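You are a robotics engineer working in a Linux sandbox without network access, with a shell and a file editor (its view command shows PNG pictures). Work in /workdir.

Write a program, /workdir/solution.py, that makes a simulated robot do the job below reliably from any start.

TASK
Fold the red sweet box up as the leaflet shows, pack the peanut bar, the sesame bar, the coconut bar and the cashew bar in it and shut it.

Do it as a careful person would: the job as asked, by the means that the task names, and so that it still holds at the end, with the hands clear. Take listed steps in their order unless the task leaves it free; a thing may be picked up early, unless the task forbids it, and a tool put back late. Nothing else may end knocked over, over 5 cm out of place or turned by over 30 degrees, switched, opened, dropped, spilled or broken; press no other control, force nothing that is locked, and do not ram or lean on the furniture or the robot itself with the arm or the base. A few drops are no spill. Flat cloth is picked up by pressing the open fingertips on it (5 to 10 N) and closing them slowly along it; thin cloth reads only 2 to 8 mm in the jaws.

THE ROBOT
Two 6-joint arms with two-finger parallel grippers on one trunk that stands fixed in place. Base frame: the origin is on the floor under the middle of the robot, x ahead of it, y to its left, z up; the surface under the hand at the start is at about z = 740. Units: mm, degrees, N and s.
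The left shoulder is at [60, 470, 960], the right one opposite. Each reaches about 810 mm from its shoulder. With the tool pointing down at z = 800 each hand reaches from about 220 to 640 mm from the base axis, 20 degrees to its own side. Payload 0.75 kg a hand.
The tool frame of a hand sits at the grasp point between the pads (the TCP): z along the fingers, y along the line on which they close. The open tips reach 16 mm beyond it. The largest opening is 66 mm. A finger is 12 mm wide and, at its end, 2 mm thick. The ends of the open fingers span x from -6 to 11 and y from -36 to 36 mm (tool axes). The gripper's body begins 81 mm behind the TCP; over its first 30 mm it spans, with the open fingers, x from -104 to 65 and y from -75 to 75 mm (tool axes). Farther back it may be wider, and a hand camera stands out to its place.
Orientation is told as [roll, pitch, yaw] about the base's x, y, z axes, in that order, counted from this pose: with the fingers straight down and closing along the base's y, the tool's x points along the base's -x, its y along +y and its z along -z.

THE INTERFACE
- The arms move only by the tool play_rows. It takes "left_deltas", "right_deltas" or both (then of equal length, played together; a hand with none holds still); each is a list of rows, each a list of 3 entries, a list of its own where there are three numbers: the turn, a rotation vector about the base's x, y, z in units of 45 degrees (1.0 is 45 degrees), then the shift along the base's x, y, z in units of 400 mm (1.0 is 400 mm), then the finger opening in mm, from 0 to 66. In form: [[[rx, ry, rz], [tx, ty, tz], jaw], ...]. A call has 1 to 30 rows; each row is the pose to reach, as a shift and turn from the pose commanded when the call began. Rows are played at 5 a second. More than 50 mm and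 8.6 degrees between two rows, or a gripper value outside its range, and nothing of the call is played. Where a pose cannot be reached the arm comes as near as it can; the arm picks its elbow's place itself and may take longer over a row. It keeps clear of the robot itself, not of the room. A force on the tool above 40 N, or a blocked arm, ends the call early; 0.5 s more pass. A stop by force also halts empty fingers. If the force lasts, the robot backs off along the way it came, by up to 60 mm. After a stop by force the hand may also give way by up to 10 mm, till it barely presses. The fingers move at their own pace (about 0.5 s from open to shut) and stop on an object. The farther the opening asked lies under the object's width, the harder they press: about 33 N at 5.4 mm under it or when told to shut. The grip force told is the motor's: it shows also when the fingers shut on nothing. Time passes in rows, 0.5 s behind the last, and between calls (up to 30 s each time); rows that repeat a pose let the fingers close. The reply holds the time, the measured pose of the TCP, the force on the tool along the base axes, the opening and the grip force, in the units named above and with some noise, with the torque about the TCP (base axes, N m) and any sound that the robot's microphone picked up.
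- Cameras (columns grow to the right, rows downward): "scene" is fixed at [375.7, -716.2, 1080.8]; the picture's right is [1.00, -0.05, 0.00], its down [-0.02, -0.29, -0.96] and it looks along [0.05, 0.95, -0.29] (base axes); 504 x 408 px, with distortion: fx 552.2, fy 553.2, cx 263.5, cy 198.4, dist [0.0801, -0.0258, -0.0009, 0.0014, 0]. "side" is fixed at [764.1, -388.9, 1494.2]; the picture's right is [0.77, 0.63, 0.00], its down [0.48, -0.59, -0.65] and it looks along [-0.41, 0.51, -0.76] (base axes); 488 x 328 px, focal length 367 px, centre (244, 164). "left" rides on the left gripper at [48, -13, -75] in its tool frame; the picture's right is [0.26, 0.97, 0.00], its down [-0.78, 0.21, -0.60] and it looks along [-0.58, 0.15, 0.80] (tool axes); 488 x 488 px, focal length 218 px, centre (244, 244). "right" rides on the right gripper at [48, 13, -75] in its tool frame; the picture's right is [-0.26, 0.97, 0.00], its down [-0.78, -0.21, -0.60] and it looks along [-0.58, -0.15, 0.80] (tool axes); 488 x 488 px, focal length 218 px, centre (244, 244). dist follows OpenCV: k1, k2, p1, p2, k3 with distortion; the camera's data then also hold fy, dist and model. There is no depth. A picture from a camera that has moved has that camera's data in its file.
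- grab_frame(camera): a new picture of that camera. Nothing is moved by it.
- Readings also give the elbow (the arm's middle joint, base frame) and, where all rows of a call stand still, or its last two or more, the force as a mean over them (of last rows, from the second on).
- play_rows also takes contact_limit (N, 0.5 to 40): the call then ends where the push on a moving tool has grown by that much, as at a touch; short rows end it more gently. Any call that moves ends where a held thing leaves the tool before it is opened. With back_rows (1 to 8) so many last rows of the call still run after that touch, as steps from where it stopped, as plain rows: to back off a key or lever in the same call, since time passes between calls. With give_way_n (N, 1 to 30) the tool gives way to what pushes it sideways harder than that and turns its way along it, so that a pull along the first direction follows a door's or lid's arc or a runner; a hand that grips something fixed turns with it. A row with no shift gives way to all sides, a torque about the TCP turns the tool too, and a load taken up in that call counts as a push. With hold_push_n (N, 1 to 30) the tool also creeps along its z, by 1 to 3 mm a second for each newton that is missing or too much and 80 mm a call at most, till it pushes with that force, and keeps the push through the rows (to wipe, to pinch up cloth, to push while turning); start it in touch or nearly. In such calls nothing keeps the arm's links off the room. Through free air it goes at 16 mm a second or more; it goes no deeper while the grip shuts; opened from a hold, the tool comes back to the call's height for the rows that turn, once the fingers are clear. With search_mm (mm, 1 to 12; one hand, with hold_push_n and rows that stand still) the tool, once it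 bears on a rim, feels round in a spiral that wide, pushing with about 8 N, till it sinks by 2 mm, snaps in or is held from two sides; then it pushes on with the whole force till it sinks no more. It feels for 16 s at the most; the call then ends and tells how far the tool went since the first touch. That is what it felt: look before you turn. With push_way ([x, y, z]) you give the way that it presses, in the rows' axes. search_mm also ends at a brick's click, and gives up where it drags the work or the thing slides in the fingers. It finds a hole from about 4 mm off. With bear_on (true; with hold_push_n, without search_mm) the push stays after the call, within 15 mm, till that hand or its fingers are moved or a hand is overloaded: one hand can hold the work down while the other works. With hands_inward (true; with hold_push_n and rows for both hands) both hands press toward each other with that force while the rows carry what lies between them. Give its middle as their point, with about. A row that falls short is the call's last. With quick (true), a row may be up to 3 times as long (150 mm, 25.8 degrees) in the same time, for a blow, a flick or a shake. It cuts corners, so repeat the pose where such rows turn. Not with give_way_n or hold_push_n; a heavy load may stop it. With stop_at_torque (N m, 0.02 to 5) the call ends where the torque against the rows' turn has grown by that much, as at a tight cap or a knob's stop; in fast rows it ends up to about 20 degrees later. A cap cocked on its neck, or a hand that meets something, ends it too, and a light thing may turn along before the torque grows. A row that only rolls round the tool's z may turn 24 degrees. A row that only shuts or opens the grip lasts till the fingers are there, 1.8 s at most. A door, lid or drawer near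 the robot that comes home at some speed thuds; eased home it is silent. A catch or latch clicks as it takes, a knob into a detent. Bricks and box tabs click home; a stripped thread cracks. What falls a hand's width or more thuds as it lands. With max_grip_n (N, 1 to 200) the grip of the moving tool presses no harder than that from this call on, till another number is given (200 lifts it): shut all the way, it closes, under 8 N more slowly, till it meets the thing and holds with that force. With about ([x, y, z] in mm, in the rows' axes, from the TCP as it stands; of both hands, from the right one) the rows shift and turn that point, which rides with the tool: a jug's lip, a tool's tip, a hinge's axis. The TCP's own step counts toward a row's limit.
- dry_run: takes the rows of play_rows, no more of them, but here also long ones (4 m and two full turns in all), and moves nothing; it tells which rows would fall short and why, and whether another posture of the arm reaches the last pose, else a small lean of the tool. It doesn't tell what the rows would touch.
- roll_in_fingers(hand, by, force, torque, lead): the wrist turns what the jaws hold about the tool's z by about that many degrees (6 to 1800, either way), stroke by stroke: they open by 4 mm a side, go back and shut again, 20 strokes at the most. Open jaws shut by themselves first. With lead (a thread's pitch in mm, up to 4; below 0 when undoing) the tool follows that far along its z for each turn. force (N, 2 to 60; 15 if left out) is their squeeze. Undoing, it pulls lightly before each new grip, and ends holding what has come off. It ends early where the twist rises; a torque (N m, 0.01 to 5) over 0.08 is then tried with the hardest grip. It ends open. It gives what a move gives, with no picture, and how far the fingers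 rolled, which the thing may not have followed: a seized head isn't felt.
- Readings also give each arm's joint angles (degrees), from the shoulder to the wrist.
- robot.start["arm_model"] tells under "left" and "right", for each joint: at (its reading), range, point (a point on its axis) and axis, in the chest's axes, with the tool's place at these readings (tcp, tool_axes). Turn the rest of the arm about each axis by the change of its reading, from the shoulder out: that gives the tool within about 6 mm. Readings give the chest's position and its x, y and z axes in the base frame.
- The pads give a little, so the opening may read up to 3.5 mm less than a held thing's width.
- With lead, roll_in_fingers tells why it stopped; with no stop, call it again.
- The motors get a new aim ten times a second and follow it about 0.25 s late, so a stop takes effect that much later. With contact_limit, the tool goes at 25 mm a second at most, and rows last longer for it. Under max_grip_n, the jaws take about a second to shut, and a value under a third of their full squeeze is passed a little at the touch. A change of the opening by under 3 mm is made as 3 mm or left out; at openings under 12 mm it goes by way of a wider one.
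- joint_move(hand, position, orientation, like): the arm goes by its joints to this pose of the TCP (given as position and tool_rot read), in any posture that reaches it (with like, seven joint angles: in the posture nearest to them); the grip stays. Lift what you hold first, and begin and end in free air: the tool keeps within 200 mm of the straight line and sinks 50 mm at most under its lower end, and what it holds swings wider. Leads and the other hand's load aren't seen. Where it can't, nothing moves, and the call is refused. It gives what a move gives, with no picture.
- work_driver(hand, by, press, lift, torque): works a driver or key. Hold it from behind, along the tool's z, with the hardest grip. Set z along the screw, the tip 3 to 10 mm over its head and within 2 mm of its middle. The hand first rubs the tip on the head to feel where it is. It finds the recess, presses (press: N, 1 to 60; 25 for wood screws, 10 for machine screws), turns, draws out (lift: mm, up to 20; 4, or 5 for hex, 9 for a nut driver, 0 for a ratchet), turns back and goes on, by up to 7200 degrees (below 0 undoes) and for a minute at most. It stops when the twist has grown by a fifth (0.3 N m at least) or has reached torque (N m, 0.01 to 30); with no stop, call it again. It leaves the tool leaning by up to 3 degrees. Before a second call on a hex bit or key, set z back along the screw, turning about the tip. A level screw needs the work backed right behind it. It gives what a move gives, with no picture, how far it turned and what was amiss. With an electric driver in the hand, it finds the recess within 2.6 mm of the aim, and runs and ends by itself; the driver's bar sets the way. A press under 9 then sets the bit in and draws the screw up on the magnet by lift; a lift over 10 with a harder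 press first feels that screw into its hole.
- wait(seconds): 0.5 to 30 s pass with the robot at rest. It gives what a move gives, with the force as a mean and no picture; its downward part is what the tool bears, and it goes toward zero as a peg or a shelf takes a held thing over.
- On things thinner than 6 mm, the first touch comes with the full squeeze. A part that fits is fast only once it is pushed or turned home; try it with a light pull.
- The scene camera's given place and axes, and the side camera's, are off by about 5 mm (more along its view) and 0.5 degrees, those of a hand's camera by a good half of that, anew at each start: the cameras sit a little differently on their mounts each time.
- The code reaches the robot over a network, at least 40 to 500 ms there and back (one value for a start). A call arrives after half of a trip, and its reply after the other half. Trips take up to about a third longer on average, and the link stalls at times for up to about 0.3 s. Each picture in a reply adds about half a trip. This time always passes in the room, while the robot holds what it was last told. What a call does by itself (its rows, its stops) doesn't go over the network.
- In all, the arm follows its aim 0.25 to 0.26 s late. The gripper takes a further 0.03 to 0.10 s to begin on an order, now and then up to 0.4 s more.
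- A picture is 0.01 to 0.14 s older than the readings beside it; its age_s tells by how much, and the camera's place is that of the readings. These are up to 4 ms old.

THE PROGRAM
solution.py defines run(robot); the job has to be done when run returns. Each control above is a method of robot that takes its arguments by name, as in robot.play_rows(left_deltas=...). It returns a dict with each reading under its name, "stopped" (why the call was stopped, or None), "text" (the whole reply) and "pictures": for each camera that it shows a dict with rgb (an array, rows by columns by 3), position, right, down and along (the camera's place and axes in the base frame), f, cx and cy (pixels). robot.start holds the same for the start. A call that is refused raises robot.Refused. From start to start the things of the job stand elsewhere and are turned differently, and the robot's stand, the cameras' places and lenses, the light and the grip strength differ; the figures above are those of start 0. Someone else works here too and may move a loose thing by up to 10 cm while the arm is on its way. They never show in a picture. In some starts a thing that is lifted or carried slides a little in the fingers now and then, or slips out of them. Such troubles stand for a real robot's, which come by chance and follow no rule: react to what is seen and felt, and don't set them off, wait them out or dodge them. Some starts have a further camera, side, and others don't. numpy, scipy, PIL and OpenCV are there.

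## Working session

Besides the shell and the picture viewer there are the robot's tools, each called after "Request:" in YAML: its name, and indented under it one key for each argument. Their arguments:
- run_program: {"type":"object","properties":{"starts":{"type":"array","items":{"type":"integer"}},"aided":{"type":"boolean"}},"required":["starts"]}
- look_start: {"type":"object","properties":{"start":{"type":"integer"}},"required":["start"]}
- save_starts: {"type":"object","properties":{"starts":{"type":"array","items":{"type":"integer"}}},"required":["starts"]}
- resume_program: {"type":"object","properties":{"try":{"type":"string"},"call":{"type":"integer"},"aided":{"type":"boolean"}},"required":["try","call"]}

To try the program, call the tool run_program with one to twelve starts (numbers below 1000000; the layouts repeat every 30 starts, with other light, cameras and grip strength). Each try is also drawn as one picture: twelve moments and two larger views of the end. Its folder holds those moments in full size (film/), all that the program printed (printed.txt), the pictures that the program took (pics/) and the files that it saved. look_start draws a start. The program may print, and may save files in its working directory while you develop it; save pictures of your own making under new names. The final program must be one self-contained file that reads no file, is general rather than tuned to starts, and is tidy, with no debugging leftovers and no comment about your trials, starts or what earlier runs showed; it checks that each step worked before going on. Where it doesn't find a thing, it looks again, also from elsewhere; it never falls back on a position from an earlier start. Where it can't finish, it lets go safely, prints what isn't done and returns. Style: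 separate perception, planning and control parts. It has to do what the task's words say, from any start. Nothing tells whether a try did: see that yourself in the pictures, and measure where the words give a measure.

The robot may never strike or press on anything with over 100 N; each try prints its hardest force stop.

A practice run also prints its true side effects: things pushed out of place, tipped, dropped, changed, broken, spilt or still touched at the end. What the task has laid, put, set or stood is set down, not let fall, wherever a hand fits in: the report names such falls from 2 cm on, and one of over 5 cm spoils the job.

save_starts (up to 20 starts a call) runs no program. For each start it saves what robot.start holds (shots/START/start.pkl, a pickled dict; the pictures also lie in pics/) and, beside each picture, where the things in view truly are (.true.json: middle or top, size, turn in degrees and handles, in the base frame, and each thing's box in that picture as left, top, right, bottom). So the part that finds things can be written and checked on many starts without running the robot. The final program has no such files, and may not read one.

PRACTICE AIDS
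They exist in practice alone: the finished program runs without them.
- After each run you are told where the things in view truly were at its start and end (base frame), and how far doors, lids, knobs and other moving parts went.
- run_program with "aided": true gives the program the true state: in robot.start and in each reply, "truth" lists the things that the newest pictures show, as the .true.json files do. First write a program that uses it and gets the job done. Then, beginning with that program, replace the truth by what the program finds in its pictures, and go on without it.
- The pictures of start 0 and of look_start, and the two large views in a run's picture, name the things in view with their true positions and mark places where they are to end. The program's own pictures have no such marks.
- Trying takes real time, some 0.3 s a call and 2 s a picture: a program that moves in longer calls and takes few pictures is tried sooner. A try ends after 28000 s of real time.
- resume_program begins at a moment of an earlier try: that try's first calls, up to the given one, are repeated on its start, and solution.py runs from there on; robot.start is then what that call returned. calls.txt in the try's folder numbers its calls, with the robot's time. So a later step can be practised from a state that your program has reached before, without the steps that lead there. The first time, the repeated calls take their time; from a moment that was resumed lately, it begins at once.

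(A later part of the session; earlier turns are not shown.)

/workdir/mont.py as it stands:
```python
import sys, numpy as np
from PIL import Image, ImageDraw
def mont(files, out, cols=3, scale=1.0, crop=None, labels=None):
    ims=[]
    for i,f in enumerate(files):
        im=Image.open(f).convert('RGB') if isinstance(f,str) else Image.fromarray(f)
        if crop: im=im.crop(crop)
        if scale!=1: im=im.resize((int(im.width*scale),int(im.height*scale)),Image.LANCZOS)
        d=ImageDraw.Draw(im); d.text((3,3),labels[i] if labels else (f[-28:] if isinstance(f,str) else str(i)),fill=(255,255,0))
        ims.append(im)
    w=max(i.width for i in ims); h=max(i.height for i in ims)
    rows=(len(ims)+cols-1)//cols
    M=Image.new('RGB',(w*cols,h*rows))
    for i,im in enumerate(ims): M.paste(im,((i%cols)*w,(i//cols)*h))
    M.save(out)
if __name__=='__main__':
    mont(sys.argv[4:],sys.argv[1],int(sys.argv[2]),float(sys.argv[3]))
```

```bash
cd /workdir; python3 - <<'E'
import json,glob,numpy as np
names=set()
for s in range(40):
    T={}
    cams=[]
    for f in glob.glob(f'/workdir/shots/{s}/pics/*.true.json'):
        cams.append(f.split('_')[-1][:-10])
        for t in json.load(open(f))['things']: T[t['name']]=t
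    names|=set(T)
    b=T['red sweet box']
    print(s,b['centre'],b['yaw']+90,'side' in cams, [(n[:2],t['centre'][:2],t['tilt']) for n,t in T.items() if n.endswith('bar')] if s>19 and s<32 else '')
print(names)
E
```

```text
0 [389.0, 110.0, 742.0] 20.0 True 
1 [365.0, 93.0, 741.0] -11.0 True 
2 [380.0, -21.0, 741.0] -1.0 True 
3 [359.0, 85.0, 741.0] -2.0 True 
4 [355.0, 31.0, 742.0] 38.0 True 
5 [342.0, 26.0, 741.0] -28.0 True 
6 [346.0, 89.0, 742.0] -28.0 True 
7 [363.0, 121.0, 742.0] -19.0 True 
8 [413.0, 86.0, 742.0] -67.0 True 
9 [366.0, 148.0, 741.0] -37.0 True 
10 [439.0, -52.0, 742.0] 114.0 True 
11 [350.0, 56.0, 741.0] -22.0 True 
12 [353.0, 50.0, 741.0] -16.0 True 
13 [322.0, 28.0, 741.0] -29.0 True 
14 [292.0, -32.0, 741.0] 8.0 True 
15 [316.0, 74.0, 742.0] 12.0 True 
16 [354.0, 118.0, 741.0] -27.0 True 
17 [400.0, -85.0, 742.0] 24.0 True 
18 [378.0, 71.0, 742.0] -15.0 True 
19 [346.0, 94.0, 741.0] -13.0 True 
20 [349.0, -66.0, 741.0] -1.0 True [('pe', [324.0, 150.0], 0), ('se', [482.0, 143.0], 0), ('co', [248.0, -299.0], 0), ('ca', [486.0, -267.0], 0)]
21 [370.0, 122.0, 741.0] -6.0 True [('pe', [362.0, 367.0], 0), ('se', [544.0, 317.0], 0), ('co', [533.0, -137.0], 0), ('ca', [328.0, -146.0], 0)]
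22 [367.0, -60.0, 741.0] 16.0 True [('pe', [573.0, 139.0], 0), ('se', [425.0, 207.0], 0), ('co', [319.0, -379.0], 0), ('ca', [394.0, -279.0], 0)]
23 [305.0, 6.0, 741.0] -31.0 True [('pe', [573.0, 299.0], 0), ('se', [274.0, 286.0], 0), ('co', [321.0, -261.0], 0), ('ca', [513.0, -170.0], 3)]
24 [308.0, 132.0, 742.0] -34.0 True [('pe', [291.0, 320.0], 5), ('se', [498.0, 399.0], 0), ('co', [528.0, -86.0], 0), ('ca', [359.0, -91.0], 2)]
25 [351.0, 44.0, 741.0] -16.0 True [('pe', [271.0, 308.0], 0), ('se', [324.0, 227.0], 0), ('co', [281.0, -261.0], 0), ('ca', [391.0, -201.0], 0)]
26 [320.0, 53.0, 741.0] -17.0 True [('pe', [361.0, 262.0], 0), ('se', [473.0, 351.0], 0), ('co', [241.0, -235.0], 0), ('ca', [370.0, -224.0], 0)]
27 [351.0, -10.0, 741.0] 7.0 True [('pe', [474.0, 266.0], 0), ('se', [295.0, 314.0], 0), ('co', [263.0, -213.0], 0), ('ca', [411.0, -240.0], 0)]
28 [345.0, 121.0, 741.0] 5.0 True [('pe', [269.0, 333.0], 0), ('se', [532.0, 318.0], 0), ('co', [284.0, -104.0], 0), ('ca', [482.0, -112.0], 0)]
29 [348.0, 6.0, 741.0] -7.0 True [('pe', [595.0, 330.0], 0), ('se', [360.0, 319.0], 0), ('co', [364.0, -196.0], 0), ('ca', [492.0, -260.0], 0)]
30 [389.0, 109.0, 742.0] 20.0 True [('pe', [467.0, 295.0], 3), ('se', [582.0, 400.0], 0), ('co', [348.0, -155.0], 0), ('ca', [483.0, -179.0], 0)]
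31 [365.0, 93.0, 741.0] -11.0 True [('pe', [340.0, 356.0], 0), ('se', [462.0, 325.0], 0), ('co', [343.0, -159.0], 0), ('ca', [431.0, -179.0], 0)]
32 [380.0, -21.0, 741.0] -1.0 True 
33 [359.0, 85.0, 741.0] -2.0 True 
34 [355.0, 31.0, 742.0] 38.0 True 
35 [342.0, 26.0, 741.0] -28.0 True 
36 [346.0, 89.0, 742.0] -28.0 True 
37 [363.0, 121.0, 742.0] -19.0 True 
38 [413.0, 87.0, 742.0] -67.0 True 
39 [366.0, 148.0, 741.0] -37.0 True 
{'red sweet box wall top', 'red sweet box right lid wing', 'yellow dumpling', 'red sweet box right side', 'red sweet box inside', 'red sweet box left lid wing', 'peanut bar', 'red sweet box right front ear', 'red sweet box left front ear', 'red sweet box front wall', 'red sweet box left side', 'red sweet box inner wall', 'red sweet box lid flap', 'sesame bar', 'white dumpling', 'red sweet box right back ear', 'red sweet box', 'red sweet box back wall', 'red sweet box lid', 'cashew bar', 'coconut bar', 'red sweet box left back ear'}
```

```bash
cd /workdir; python3 - <<'E'
import json,glob,numpy as np,collections
acc=collections.defaultdict(lambda: collections.defaultdict(list))
for s in range(40):
    T={}
    for f in glob.glob(f'/workdir/shots/{s}/pics/*.true.json'):
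        for t in json.load(open(f))['things']: T[t['name']]=t
    b=T['red sweet box']; a=np.radians(b['yaw']+90); c=np.array(b['centre']); c[2]=740
    R=np.array([[np.cos(a),-np.sin(a),0],[np.sin(a),np.cos(a),0],[0,0,1]])
    for n,t in T.items():
        if 'box' not in n: continue
        for k in ('centre','pivot','top'):
            if k in t: acc[n][k].append((np.array(t[k])-c)@R)
        if 'handles' in t: acc[n]['h'].append((np.array(t['handles'][0])-c)@R)
        if 'axis' in t: acc[n]['axis'].append(np.array(t['axis'])@R); acc[n]['so'].append(t['shut_open']); acc[n]['now'].append(t['now'])
    if s==2:
        for n,t in T.items():
            if 'lid' in n or 'dump' in n: print(t)
for n,d in acc.items():
    print(n[14:],len(d.get('centre',[])),{k:np.round(np.mean(v,0),1).tolist() for k,v in d.items()})
E
cat > solution.py <<'E'
import numpy as np, pickle
from scipy.spatial.transform import Rotation as Ro
def run(robot):
    print(robot.start['truth'])
    print([m for m in dir(robot) if not m.startswith('_')])
    r=robot.start
    # tilt left hand so the camera looks at the leaflet
    rows=[[[0,-0.0,0],[0.02*i,-0.035*i,0],66] for i in range(1,11)]
    r=robot.play_rows(left_deltas=rows, right_deltas=[[[0,0,0],[0,-0.05*i,0],66] for i in range(1,11)])
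    print(r['text']); print(r['pictures'].keys())
    rows=[[[0,-0.07*i,0],[0.02*i,0,-0.025*i],66] for i in range(1,11)]
    r=robot.play_rows(left_deltas=rows)
    print(r['text'])
    r=robot.grab_frame(camera='left')
    print(r.keys(), r['text'])
E
```

```text
{'name': 'red sweet box right lid wing', 'centre': [541.0, -138.0, 741.0], 'handles': [[549.0, -148.0, 741.0]], 'moves': 'turns', 'axis': [-1.0, 0.03, 0.0], 'pivot': [539.0, -123.0, 741.0], 'now': 0.0, 'shut_open': [90.0, 0.0]}
{'name': 'red sweet box lid', 'centre': [541.0, -26.0, 741.0], 'moves': 'turns', 'axis': [-0.03, -1.0, 0.0], 'pivot': [483.0, -24.0, 741.0], 'now': -0.0, 'shut_open': [90.0, 0.0], 'box': [150, 222, 208, 271]}
 40 {'centre': [0.0, 0.0, 1.4]}
inside 0 {'top': [1.6, 0.1, 3.0]}
right front ear 35 {'centre': [-84.9, -121.9, 1.3], 'pivot': [-59.3, -122.8, 1.3], 'h': [-104.5, -117.7, 1.3], 'axis': [0.0, 1.0, 0.0], 'so': [90.0, 0.0], 'now': 0.0}
right side 39 {'centre': [-0.1, -122.2, 1.3], 'pivot': [-0.2, -101.5, 1.3], 'axis': [-1.0, 0.0, 0.0], 'so': [90.0, 0.0], 'now': 0.0}
wall top 30 {'centre': [-107.2, -0.1, 1.4], 'pivot': [-103.7, -0.1, 1.4], 'axis': [0.0, 1.0, 0.0], 'so': [90.0, 0.0], 'now': 0.0}
front wall 35 {'centre': [-83.4, 0.0, 1.4], 'pivot': [-62.6, 0.1, 1.4], 'axis': [0.0, 1.0, 0.0], 'so': [90.0, 0.0], 'now': -0.0}
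inner wall 26 {'centre': [-130.6, -0.0, 1.4], 'pivot': [-110.4, -0.0, 1.4], 'h': [-142.7, 0.0, 1.4], 'axis': [0.0, 1.0, 0.0], 'so': [90.0, 0.0], 'now': 0.0}
right back ear 34 {'centre': [82.4, -122.0, 1.3], 'pivot': [59.1, -122.9, 1.3], 'h': [99.5, -117.9, 1.3], 'axis': [-0.0, -1.0, 0.0], 'so': [90.0, 0.0], 'now': 0.0}
left side 33 {'centre': [-0.1, 122.1, 1.2], 'pivot': [-0.0, 101.5, 1.3], 'axis': [1.0, -0.0, 0.0], 'so': [90.0, 0.0], 'now': 0.0}
left back ear 27 {'centre': [82.5, 121.8, 1.4], 'pivot': [59.1, 122.8, 1.3], 'h': [99.6, 113.4, 1.4], 'axis': [-0.0, -1.0, 0.0], 'so': [90.0, 0.0], 'now': 0.0}
left front ear 35 {'centre': [-85.0, 122.0, 1.3], 'pivot': [-59.2, 122.7, 1.3], 'h': [-104.4, 113.5, 1.3], 'axis': [0.0, 1.0, 0.0], 'so': [90.0, 0.0], 'now': 0.0}
back wall 38 {'centre': [83.2, -0.2, 1.4], 'pivot': [62.6, -0.1, 1.4], 'axis': [-0.0, -1.0, 0.0], 'so': [90.0, 0.0], 'now': 0.0}
right lid wing 20 {'centre': [163.7, -112.3, 1.2], 'pivot': [161.3, -97.2, 1.4], 'h': [172.7, -122.2, 1.2], 'axis': [-1.0, 0.0, 0.0], 'so': [90.0, 0.0], 'now': 0.0}
lid 16 {'centre': [161.3, -0.3, 1.4], 'pivot': [103.4, -0.1, 1.2], 'axis': [-0.0, -1.0, 0.0], 'so': [90.0, 0.0], 'now': 0.0}
left lid wing 10 {'centre': [163.5, 111.8, 1.3], 'pivot': [161.1, 96.9, 1.4], 'h': [172.8, 122.1, 1.4], 'axis': [1.0, 0.0, 0.0], 'so': [90.0, 0.0], 'now': 0.0}
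lid flap 3 {'centre': [234.9, 0.5, 1.7], 'pivot': [218.9, 0.2, 2.0], 'h': [243.2, 0.2, 1.7], 'axis': [0.0, -1.0, 0.0], 'so': [90.0, 0.0], 'now': 0.0}
```

Request:
run_program:
  starts: [2]
  aided: true

```text
start 2: the program ran to its end; ended at 5 s after 3 calls; force stops 0; side effects: none; picture: runs/003_start2/film.png
truly, at the start (base frame, mm): red sweet box middle [380.0, -21.0, 741.0], turned -91.0 degrees; peanut bar middle [338.0, 253.0, 748.0], turned -105.0 degrees; red sweet box inside top [381.0, -21.0, 743.0], turned -91.0 degrees; sesame bar middle [489.0, 209.0, 748.0], turned 85.0 degrees; coconut bar middle [281.0, -263.0, 748.0], turned 62.0 degrees; cashew bar middle [376.0, -287.0, 748.0], turned 52.0 degrees; red sweet box right side middle [377.0, -144.0, 741.0], turned to 0.0 degrees (shut 90.0, open 0.0); red sweet box right back ear middle [459.0, -145.0, 741.0], turned to 0.0 degrees (shut 90.0, open 0.0); red sweet box right front ear middle [292.0, -141.0, 741.0], turned to -0.0 degrees (shut 90.0, open 0.0); red sweet box back wall middle [463.0, -24.0, 741.0], turned to -0.0 degrees (shut 90.0, open 0.0); red sweet box right lid wing middle [541.0, -138.0, 741.0], turned to 0.0 degrees (shut 90.0, open 0.0); red sweet box front wall middle [296.0, -19.0, 741.0], turned to -0.0 degrees (shut 90.0, open 0.0); red sweet box wall top middle [273.0, -19.0, 741.0], turned to -0.0 degrees (shut 90.0, open 0.0); red sweet box inner wall middle [249.0, -18.0, 741.0], turned to 0.0 degrees (shut 90.0, open 0.0); red sweet box lid middle [541.0, -26.0, 741.0], turned to -0.0 degrees (shut 90.0, open 0.0); red sweet box left front ear middle [298.0, 103.0, 741.0], turned to -0.0 degrees (shut 90.0, open 0.0)
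truly, at the end (base frame, mm): red sweet box middle [380.0, -21.0, 741.0], turned -91.0 degrees; peanut bar middle [338.0, 253.0, 748.0], turned -105.0 degrees; red sweet box inside top [381.0, -21.0, 743.0], turned -91.0 degrees; sesame bar middle [489.0, 209.0, 748.0], turned 85.0 degrees; coconut bar middle [281.0, -263.0, 748.0], turned 62.0 degrees; cashew bar middle [376.0, -287.0, 748.0], turned 52.0 degrees; red sweet box left side middle [383.0, 101.0, 741.0], turned to 0.0 degrees (shut 90.0, open 0.0); red sweet box back wall middle [463.0, -24.0, 741.0], turned to -0.0 degrees (shut 90.0, open 0.0); red sweet box left back ear middle [465.0, 98.0, 741.0], turned to 0.0 degrees (shut 90.0, open 0.0); red sweet box front wall middle [296.0, -19.0, 741.0], turned to -0.0 degrees (shut 90.0, open 0.0); red sweet box left front ear middle [298.0, 103.0, 741.0], turned to -0.0 degrees (shut 90.0, open 0.0); red sweet box wall top middle [273.0, -19.0, 741.0], turned to -0.0 degrees (shut 90.0, open 0.0); red sweet box right side middle [377.0, -144.0, 741.0], turned to 0.0 degrees (shut 90.0, open 0.0); red sweet box lid middle [541.0, -26.0, 741.0], turned to -0.0 degrees (shut 90.0, open 0.0); red sweet box inner wall middle [249.0, -18.0, 741.0], turned to 0.0 degrees (shut 90.0, open 0.0); red sweet box right back ear middle [459.0, -145.0, 741.0], turned to 0.0 degrees (shut 90.0, open 0.0)
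truly, parts that move: red sweet box right side turns from 90 (shut) to 0 (open) degrees: 0 at the start, 0 to 0 on the way, 0 at the end; red sweet box right back ear turns from 90 (shut) to 0 (open) degrees: 0 at the start, 0 to 0 on the way, 0 at the end; red sweet box right front ear turns from 90 (shut) to 0 (open) degrees: -0 at the start, -0 to -0 on the way, -0 at the end; red sweet box back wall turns from 90 (shut) to 0 (open) degrees: -0 at the start, -0 to -0 on the way, -0 at the end; red sweet box right lid wing turns from 90 (shut) to 0 (open) degrees: 0 at the start, 0 to 0 on the way, 0 at the end; red sweet box front wall turns from 90 (shut) to 0 (open) degrees: -0 at the start, -0 to -0 on the way, -0 at the end; red sweet box wall top turns from 90 (shut) to 0 (open) degrees: -0 at the start, -0 to -0 on the way, -0 at the end; red sweet box inner wall turns from 90 (shut) to 0 (open) degrees: 0 at the start, 0 to 0 on the way, 0 at the end
ves': 'turns', 'axis': [0.03, 1.0, 0.0], 'pivot': [276.0, -19.0, 741.0], 'now': -0.0, 'shut_open': [90.0, 0.0]}, {'name': 'red sweet box inner wall', 'centre': [249.0, -18.0, 741.0], 'handles': [[237.0, -18.0, 741.0]], 'moves': 'turns', 'axis': [0.03, 1.0, 0.0], 'pivot': [269.0, -19.0, 741.0], 'now': 0.0, 'shut_open': [90.0, 0.0]}, {'name': 'red sweet box lid', 'centre': [541.0, -26.0, 741.0], 'moves': 'turns', 'axis': [-0.03, -1.0, 0.0], 'pivot': [483.0, -24.0, 741.0], 'now': -0.0, 'shut_open': [90.0, 0.0]}, {'name': 'red sweet box left front ear', 'centre': [298.0, 103.0, 741.0], 'handles': [[278.0, 95.0, 741.0]], 'moves': 'turns', 'axis': [0.03, 1.0, 0.0], 'pivot': [324.0, 103.0, 741.0], 'now': -0.0, 'shut_open': [90.0, 0.0]}]
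['Refused', 'start']
time_s: 1.7
left_position: [312.1, 15.2, 1065.9]
left_tool_rot: [0.7, 0.5, -0.3]
left_force: [-0.4, 0.0, -0.5]
left_torque: [0.28, 0.08, 0.03]
left_finger_gap: 65.9
left_gripper_force: 0.1
left_joint angles: [61.0, 48.3, 0.0, 11.5, 0.1, 121.1, 60.7]
left_elbow: [188.0, 239.0, 1114.9]
left hand out of reach, approached as far as the arm can: row 5 (row 5: the arm is stretched; short by 15.0 mm and 0.0 degrees)
right_position: [388.8, -246.2, 972.1]
right_tool_rot: [-0.8, 1.4, 0.1]
right_force: [11.4, 7.3, 1.0]
right_torque: [-0.16, 0.27, -0.06]
right_finger_gap: 65.9
right_gripper_force: 0.0
right_joint angles: [34.2, 10.3, 0.0, 93.7, 0.1, 77.6, 34.0]
right_elbow: [153.2, -407.2, 1245.0]
left joints allow a turn about the tool's z of: [230.0, -110.0]
right joints allow a turn about the tool's z of: [140.0, -200.0]
chest position: [-0.1, -0.1, 959.9]
chest axes: [[1.0, 0.0, 0.0], [0.0, 1.0, 0.0], [0.0, 0.0, 1.0]]
dict_keys([])
time_s: 4.5
left_position: [392.5, 16.9, 955.5]
left_tool_rot: [2.0, -30.3, -1.1]
left_force: [7.2, -15.0, 0.1]
left_torque: [0.18, 0.17, 0.18]
left_finger_gap: 65.9
left_gripper_force: 0.1
left_joint angles: [63.2, 34.0, 0.0, 65.1, -29.3, 70.2, 70.0]
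left_elbow: [157.8, 276.1, 1174.9]
right_position: [388.5, -246.4, 972.2]
right_tool_rot: [-0.8, 1.4, 0.1]
right_force: [9.4, 6.4, 0.0]
right_torque: [-0.11, 0.23, -0.01]
right_finger_gap: 65.9
right_gripper_force: 0.0
right_joint angles: [34.2, 10.2, 0.0, 93.8, 0.1, 77.6, 34.0]
right_elbow: [153.2, -407.2, 1245.0]
left joints allow a turn about the tool's z of: [240.0, -100.0]
chest position: [-0.1, -0.1, 959.9]
chest axes: [[1.0, 0.0, 0.0], [0.0, 1.0, 0.0], [0.0, 0.0, 1.0]]
dict_keys(['stopped', 'text', 'taken', 'truth', 'pictures']) taken
```

```bash
cd /workdir; ls -R runs | head -60; cat runs/003_start2/calls.txt | cut -c1-300; python3 -c "
from PIL import Image
import glob
f=sorted(glob.glob('runs/003_start2/pics/*left.png'))[-1]
Image.open(f).rotate(180).resize((1220,1220),Image.LANCZOS).save('tmp/a.png')"
```

```text
runs:
003_start2

runs/003_start2:
calls.txt
film
film.png
pics
printed.txt
solution.py

runs/003_start2/film:
00_0s.png
01_0s.png
02_0s.png
03_0s.png
04_0s.png
05_0s.png
06_5s.png
07_5s.png
08_5s.png
09_5s.png
10_5s.png
11_5s.png

runs/003_start2/pics:
000_left.json
000_left.png
000_right.json
000_right.png
000_scene.json
000_scene.png
000_side.json
000_side.png
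003_left.json
003_left.png
1 1.7 s play_rows
2 4.5 s play_rows
3 4.7 s grab_frame
```

View /workdir/tmp/a.png

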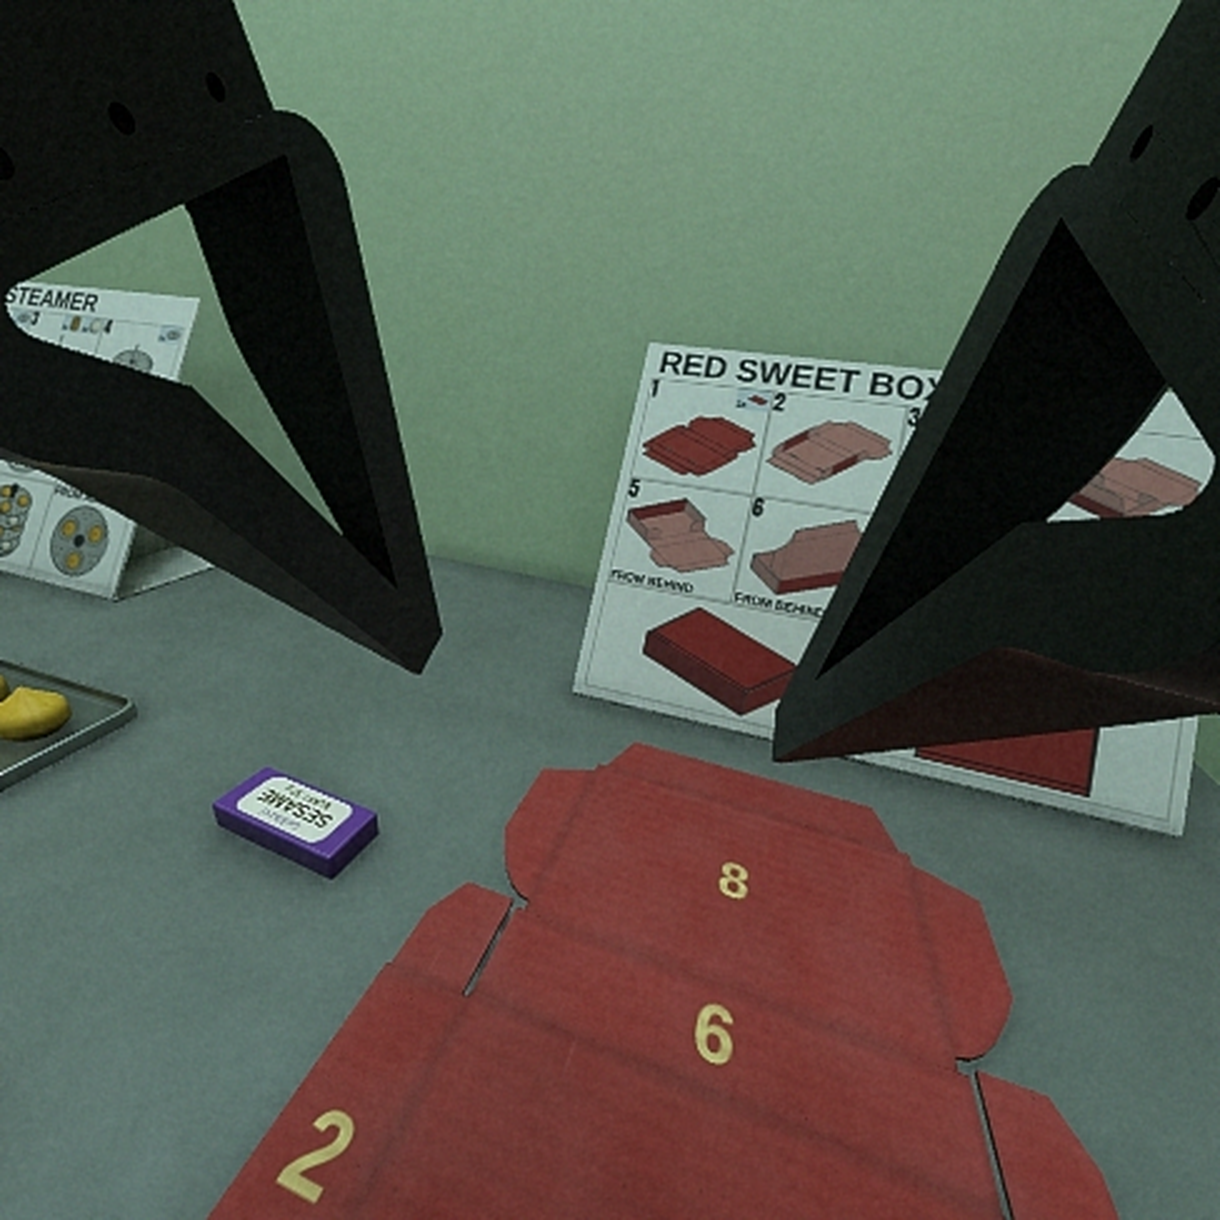

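```bash
cd /workdir; mkdir -p dev; cat > dev/base.py <<'E'
import numpy as np, pickle, time
from scipy.spatial.transform import Rotation as Ro
R0=np.diag([-1.,1,-1])
def rpy(r,p,y): return Ro.from_euler('xyz',[r,p,y],degrees=True).as_matrix()@R0
def rv(v): return Ro.from_rotvec(v).as_matrix()
def logr(R): return Ro.from_matrix(R).as_rotvec()
H=('left','right')
class Rig:
    def __init__(s,robot,state=None):
        s.r=robot; s.cmd={}; s.jaw={}; s.p={}; s.R={}; s.f={}; s.q={}; s.gap={}; s.n=0; s.log=[]
        s.read(robot.start)
        for h in H: s.cmd[h]=(s.p[h].copy(),s.R[h].copy()); s.jaw[h]=min(66,s.gap[h])
    def read(s,r):
        s.last=r
        for h in H:
            if h+'_position' in r:
                s.p[h]=np.array(r[h+'_position']); s.R[h]=rpy(*r[h+'_tool_rot']); s.f[h]=np.array(r[h+'_force']); s.q[h]=np.array(r[h+'_joint angles']); s.gap[h]=r[h+'_finger_gap']
    def go(s,left=None,right=None,step=30,turn=7,hold=0,**kw):
        """left/right: list of (p,R,jaw) waypoints (equal length)"""
        W={h:w for h,w in (('left',left),('right',right)) if w is not None}
        W={h:([w] if isinstance(w,tuple) else w) for h,w in W.items()}
        cur={h:(s.cmd[h][0],s.cmd[h][1],s.jaw[h]) for h in W}
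        rows={h:[] for h in W}
        for k in range(max(len(w) for w in W.values())):
            nx={}
            for h,w in W.items():
                t=w[min(k,len(w)-1)]
                nx[h]=tuple(cur[h][i] if t[i] is None else (np.array(t[i],float) if i<2 else t[i]) for i in range(3))
            n=max(1,*[int(np.ceil(max(np.linalg.norm(nx[h][0]-cur[h][0])/step,np.degrees(np.linalg.norm(logr(nx[h][1]@cur[h][1].T)))/turn)-1e-6)) for h in W])
            for h in W:
                w=logr(nx[h][1]@cur[h][1].T)
                for i in range(1,n+1):
                    a=i/n; rows[h].append((cur[h][0]*(1-a)+a*nx[h][0],rv(w*a)@cur[h][1],cur[h][2]*(1-a)+a*nx[h][2]))
            cur=nx
        for h in W: rows[h]+=[rows[h][-1]]*hold
        N=len(rows[next(iter(W))])
        for i in range(0,N,30):
            a={}
            for h in W:
                p0,R_0=s.cmd[h]
                a[h+'_deltas']=[[(logr(R@R_0.T)/(np.pi/4)).tolist(),((p-p0)/400).tolist(),float(j)] for p,R,j in rows[h][i:i+30]]
            r=s.r.play_rows(**a,**kw); s.n+=1; s.read(r)
            for h in W:
                p,R,j=rows[h][min(N,i+30)-1]; s.cmd[h]=(p,R); s.jaw[h]=j
            ex=[l for l in r['text'].split('\n') if not l.startswith(('time_s','left_','right_','chest','left joints allow','right joints allow'))]
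            if ex or r['stopped']: print('  call',s.n,'stopped',r['stopped'],ex)
            if r['stopped'] or 'out of reach' in r['text']:
                for h in W: s.cmd[h]=(s.p[h].copy(),s.R[h].copy())
                return r
        return r
    def pic(s,c):
        r=s.r.grab_frame(camera=c); s.n+=1
        d=dict(r['pictures'][c]); d['truth']=r.get('truth'); d['q']=dict(s.q); d['p']=dict(s.p); d['R']=dict(s.R); d['cam']=c; d['n']=s.n; d['cmd']=dict(s.cmd); d['gap']=dict(s.gap); d['force']=dict(s.f)
        s.log.append(d); return d
    def save(s): pickle.dump(s.log,open('log.pkl','wb'))
    def show(s,tag=''):
        print(s.n,tag,' | '.join(f"{h[0]} p{np.round(s.p[h],1)} e{np.round(s.p[h]-s.cmd[h][0],1)} eR{np.round(np.degrees(logr(s.R[h]@s.cmd[h][1].T)),1)} f{s.f[h]} g{s.gap[h]}" for h in H))
E
cat > dev/e1.py <<'E'
def run(robot):
    g=Rig(robot); print(g.p)
    g.go(left=([330,300,1000],rpy(0,0,0),66), right=([400,-150,950],rpy(0,-20,0),66)); g.show()
    for y in (-170,-80,10):
        g.go(right=([590,y,950],rpy(0,-45,0),66)); g.show(); g.pic('right')
    c=robot.start['pictures']['scene']; print(c['position'],c['along'])
    g.go(right=([400,-200,950],rpy(0,0,0),66))
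    P=np.array([380,330,900.])
    for yaw,j in ((0,66),(-90,66),(-90,0),(-45,0),(0,0)):
        g.go(left=(P,rpy(0,0,yaw),j),hold=2); g.show(); g.pic('scene'); g.pic('left')
    g.save()
E
cat dev/base.py dev/e1.py > solution.py
```

```text
(no output)
```

Request:
run_program:
  starts: [2]

```text
start 2: the program ran to its end; ended at 27 s after 23 calls; force stops 0; side effects: none; picture: runs/004_start2/film.png
truly, at the start (base frame, mm): red sweet box middle [380.0, -21.0, 741.0], turned -91.0 degrees; peanut bar middle [338.0, 253.0, 748.0], turned -105.0 degrees; red sweet box inside top [381.0, -21.0, 743.0], turned -91.0 degrees; sesame bar middle [489.0, 209.0, 748.0], turned 85.0 degrees; coconut bar middle [281.0, -263.0, 748.0], turned 62.0 degrees; cashew bar middle [376.0, -287.0, 748.0], turned 52.0 degrees; red sweet box right side middle [377.0, -144.0, 741.0], turned to 0.0 degrees (shut 90.0, open 0.0); red sweet box right back ear middle [459.0, -145.0, 741.0], turned to 0.0 degrees (shut 90.0, open 0.0); red sweet box right front ear middle [292.0, -141.0, 741.0], turned to -0.0 degrees (shut 90.0, open 0.0); red sweet box back wall middle [463.0, -24.0, 741.0], turned to -0.0 degrees (shut 90.0, open 0.0); red sweet box right lid wing middle [541.0, -138.0, 741.0], turned to 0.0 degrees (shut 90.0, open 0.0); red sweet box front wall middle [296.0, -19.0, 741.0], turned to -0.0 degrees (shut 90.0, open 0.0); red sweet box wall top middle [273.0, -19.0, 741.0], turned to -0.0 degrees (shut 90.0, open 0.0); red sweet box inner wall middle [249.0, -18.0, 741.0], turned to 0.0 degrees (shut 90.0, open 0.0); red sweet box lid middle [541.0, -26.0, 741.0], turned to -0.0 degrees (shut 90.0, open 0.0); red sweet box left front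 ear middle [298.0, 103.0, 741.0], turned to -0.0 degrees (shut 90.0, open 0.0)
truly, at the end (base frame, mm): red sweet box middle [380.0, -21.0, 741.0], turned -91.0 degrees; peanut bar middle [338.0, 253.0, 748.0], turned -105.0 degrees; red sweet box inside top [381.0, -21.0, 743.0], turned -91.0 degrees; sesame bar middle [489.0, 209.0, 748.0], turned 85.0 degrees; coconut bar middle [281.0, -263.0, 748.0], turned 62.0 degrees; cashew bar middle [376.0, -287.0, 748.0], turned 52.0 degrees; white dumpling middle [378.0, 414.0, 759.0], turned 52.0 degrees; white dumpling middle [320.0, 412.0, 759.0], turned -51.0 degrees; yellow dumpling middle [436.0, 412.0, 759.0], turned 123.0 degrees; white dumpling middle [378.0, 471.0, 759.0], turned 12.0 degrees; yellow dumpling middle [493.0, 413.0, 759.0], turned 42.0 degrees; white dumpling middle [322.0, 469.0, 759.0], turned 51.0 degrees; yellow dumpling middle [436.0, 471.0, 759.0], turned -157.0 degrees; steel tray middle [408.0, 470.0, 746.0], turned -90.0 degrees; red sweet box right side middle [377.0, -144.0, 741.0], turned to 0.0 degrees (shut 90.0, open 0.0); red sweet box right back ear middle [459.0, -145.0, 741.0], turned to 0.0 degrees (shut 90.0, open 0.0)
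truly, parts that move: red sweet box right side turns from 90 (shut) to 0 (open) degrees: 0 at the start, 0 to 0 on the way, 0 at the end; red sweet box right back ear turns from 90 (shut) to 0 (open) degrees: 0 at the start, 0 to 0 on the way, 0 at the end; red sweet box right front ear turns from 90 (shut) to 0 (open) degrees: -0 at the start, -0 to -0 on the way, -0 at the end; red sweet box back wall turns from 90 (shut) to 0 (open) degrees: -0 at the start, -0 to -0 on the way, -0 at the end; red sweet box right lid wing turns from 90 (shut) to 0 (open) degrees: 0 at the start, 0 to 0 on the way, 0 at the end; red sweet box front wall turns from 90 (shut) to 0 (open) degrees: -0 at the start, -0 to -0 on the way, -0 at the end; red sweet box wall top turns from 90 (shut) to 0 (open) degrees: -0 at the start, -0 to -0 on the way, -0 at the end; red sweet box inner wall turns from 90 (shut) to 0 (open) degrees: 0 at the start, 0 to 0 on the way, 0 at the end
{'left': array([ 279.1,   72.8, 1066.1]), 'right': array([ 389. , -147.8,  975. ])}
1  l p[ 331.7  302.8 1001.1] e[1.7 2.8 1.1] eR[-0.1  0.4  0.1] f[ 8.5 -5.4  1.4] g65.9 | r p[ 400.3 -151.1  944.5] e[ 0.3 -1.1 -5.5] eR[-0.6  0.7  0.1] f[ 9.8 10.3 -0.6] g65.9
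2  l p[ 331.3  302.9 1000.8] e[1.3 2.9 0.8] eR[-0.1  0.4  0.1] f[ 8.1 -5.5  1.9] g65.9 | r p[ 587.1 -173.5  946.8] e[-2.9 -3.5 -3.2] eR[-0.1  0.4  0.1] f[-10.5  -7.    0.6] g65.9
4  l p[ 331.2  303.  1000.7] e[1.2 3.  0.7] eR[-0.1  0.4  0.1] f[ 7.3 -5.   1.4] g65.9 | r p[587.5 -79.2 943.6] e[-2.5  0.8 -6.4] eR[-0.1 -0.   0.8] f[-12.9 -12.4  -1.3] g65.9
  call 6 stopped None ['right hand out of reach, approached as far as the arm can: row 2 (row 2: the arm is stretched; short by 4.0 mm and 0.0 degrees)']
6  l p[ 330.8  303.2 1000.7] e[0.8 3.2 0.7] eR[-0.1  0.4  0.1] f[ 6.5 -4.6  1. ] g65.9 | r p[589.3 -22.7 941.5] e[0. 0. 0.] eR[0. 0. 0.] f[-8.1 -9.6  0.5] g65.9
[ 112.9  774.  1091.3] [ 0.2888 -0.9143 -0.2839]
9  l p[377.2 334.2 905.5] e[-2.8  4.2  5.5] eR[-0.7 -0.5 -0. ] f[ 0.9 -0.3  4.6] g65.9 | r p[ 401.7 -198.2  953.4] e[1.7 1.8 3.4] eR[-0.3 -0.2 -1.3] f[ 9.6  7.6 -0.1] g65.9
12  l p[376.1 333.  903. ] e[-3.9  3.   3. ] eR[-0.3  1.9  0.5] f[-8.   3.1 -1.2] g65.9 | r p[ 401.2 -198.6  953.7] e[1.2 1.4 3.7] eR[-0.3 -0.2 -1.3] f[ 8.1  6.  -1.1] g65.9
15  l p[376.  333.  902.9] e[-4.   3.   2.9] eR[-0.2  2.  -0. ] f[-5.7  2.5 -1. ] g0.0 | r p[ 401.  -198.7  953.8] e[1.  1.3 3.8] eR[-0.3 -0.2 -1.3] f[ 7.1  6.3 -1.2] g65.9
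18  l p[378.4 331.3 902.3] e[-1.6  1.3  2.3] eR[-0.7  1.3 -0.2] f[ 0.2 -0.7 -1.4] g0.0 | r p[ 400.8 -198.8  954.1] e[0.8 1.2 4.1] eR[-0.3 -0.2 -1.3] f[ 5.9  5.4 -1.7] g65.9
21  l p[378.3 332.2 900.1] e[-1.7  2.2  0.1] eR[-0.6  0.7 -0.3] f[ 9.7 -4.5 -1.2] g0.0 | r p[ 400.6 -199.   954.6] e[0.6 1.  4.6] eR[-0.3 -0.2 -1.3] f[ 4.8  4.1 -1.2] g65.9
```

```bash
cd /workdir; ls runs/004_start2 runs/004_start2/pics | tr '\n' ' '; python3 -c "
from PIL import Image
from mont import mont
import numpy as np
P='runs/004_start2/pics/'
mont([np.array(Image.open(P+f'00{i}_right.png').convert('RGB').rotate(180))[130:] for i in (3,5,7)],'tmp/a.png',3,1.3)
mont([P+f'{i:03d}_scene.png' for i in (10,13,16,19,22)],'tmp/b.png',5,1.6,crop=(60,0,310,290))
"
```

```text
runs/004_start2: calls.txt film film.png log.pkl pics printed.txt solution.py  runs/004_start2/pics: 000_left.json 000_left.png 000_right.json 000_right.png 000_scene.json 000_scene.png 000_side.json 000_side.png 003_right.json 003_right.png 006_right.json 006_right.png 008_right.json 008_right.png 012_scene.json 012_scene.png 013_left.json 013_left.png 015_scene.json 015_scene.png 016_left.json 016_left.png 018_scene.json 018_scene.png 019_left.json 019_left.png 021_scene.json 021_scene.png 022_left.json 022_left.png 024_scene.json 024_scene.png 025_left.json 025_left.png Traceback (most recent call last):
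  File "<string>", line 6, in <module>
    mont([np.array(Image.open(P+f'00{i}_right.png').convert('RGB').rotate(180))[130:] for i in (3,5,7)],'tmp/a.png',3,1.3)
                   ~~~~~~~~~~^^^^^^^^^^^^^^^^^^^^^^
    fp = builtins.open(filename, "rb")
FileNotFoundError: [Errno 2] No such file or directory: 'runs/004_start2/pics/005_right.png'
```

View /workdir/tmp/a.png

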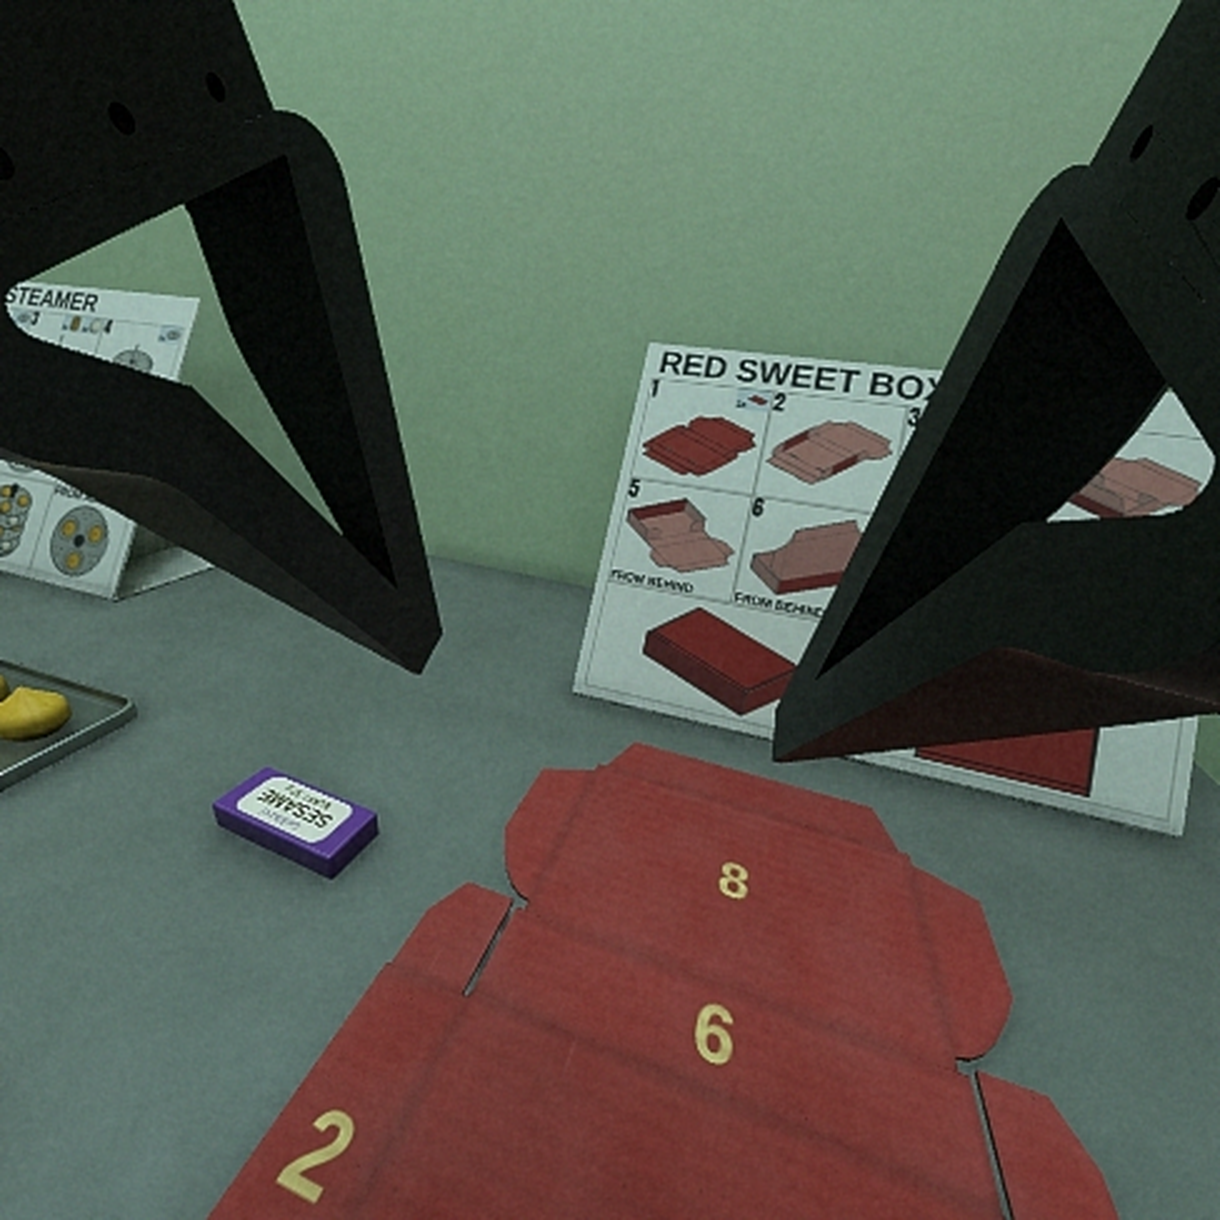

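View /workdir/tmp/b.png

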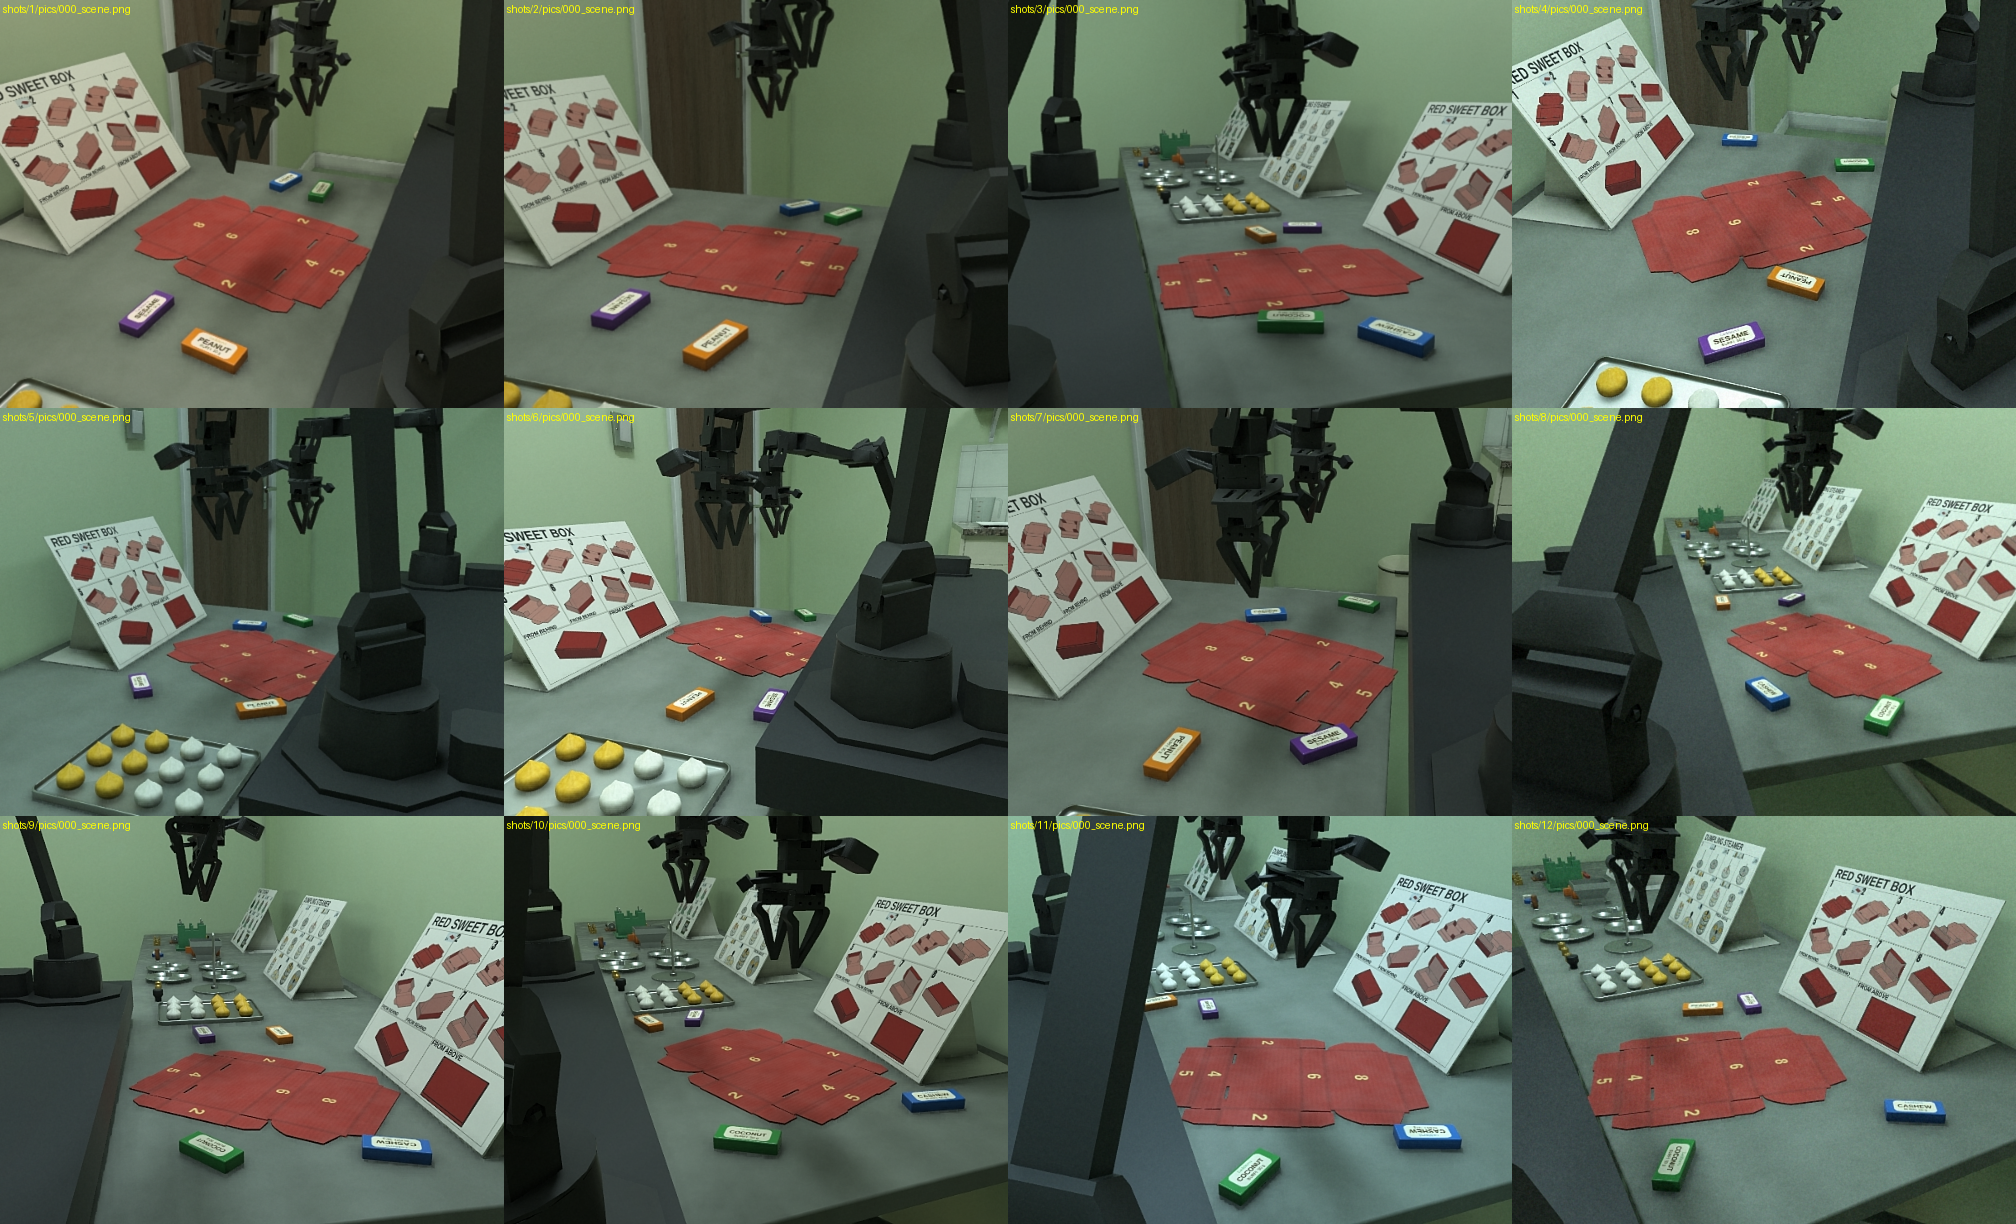

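```bash
cd /workdir; rm -f tmp/*.png; python3 -c "
from PIL import Image
from mont import mont
import numpy as np,glob
P='runs/004_start2/pics/'
mont([np.array(Image.open(f).convert('RGB').rotate(180))[130:] for f in sorted(glob.glob(P+'*right.png'))[1:]],'tmp/a.png',3,1.3)
mont(sorted(glob.glob(P+'*scene.png'))[1:],'tmp/b.png',5,1.4,crop=(60,0,310,290))
"
```

```text
(no output)
```

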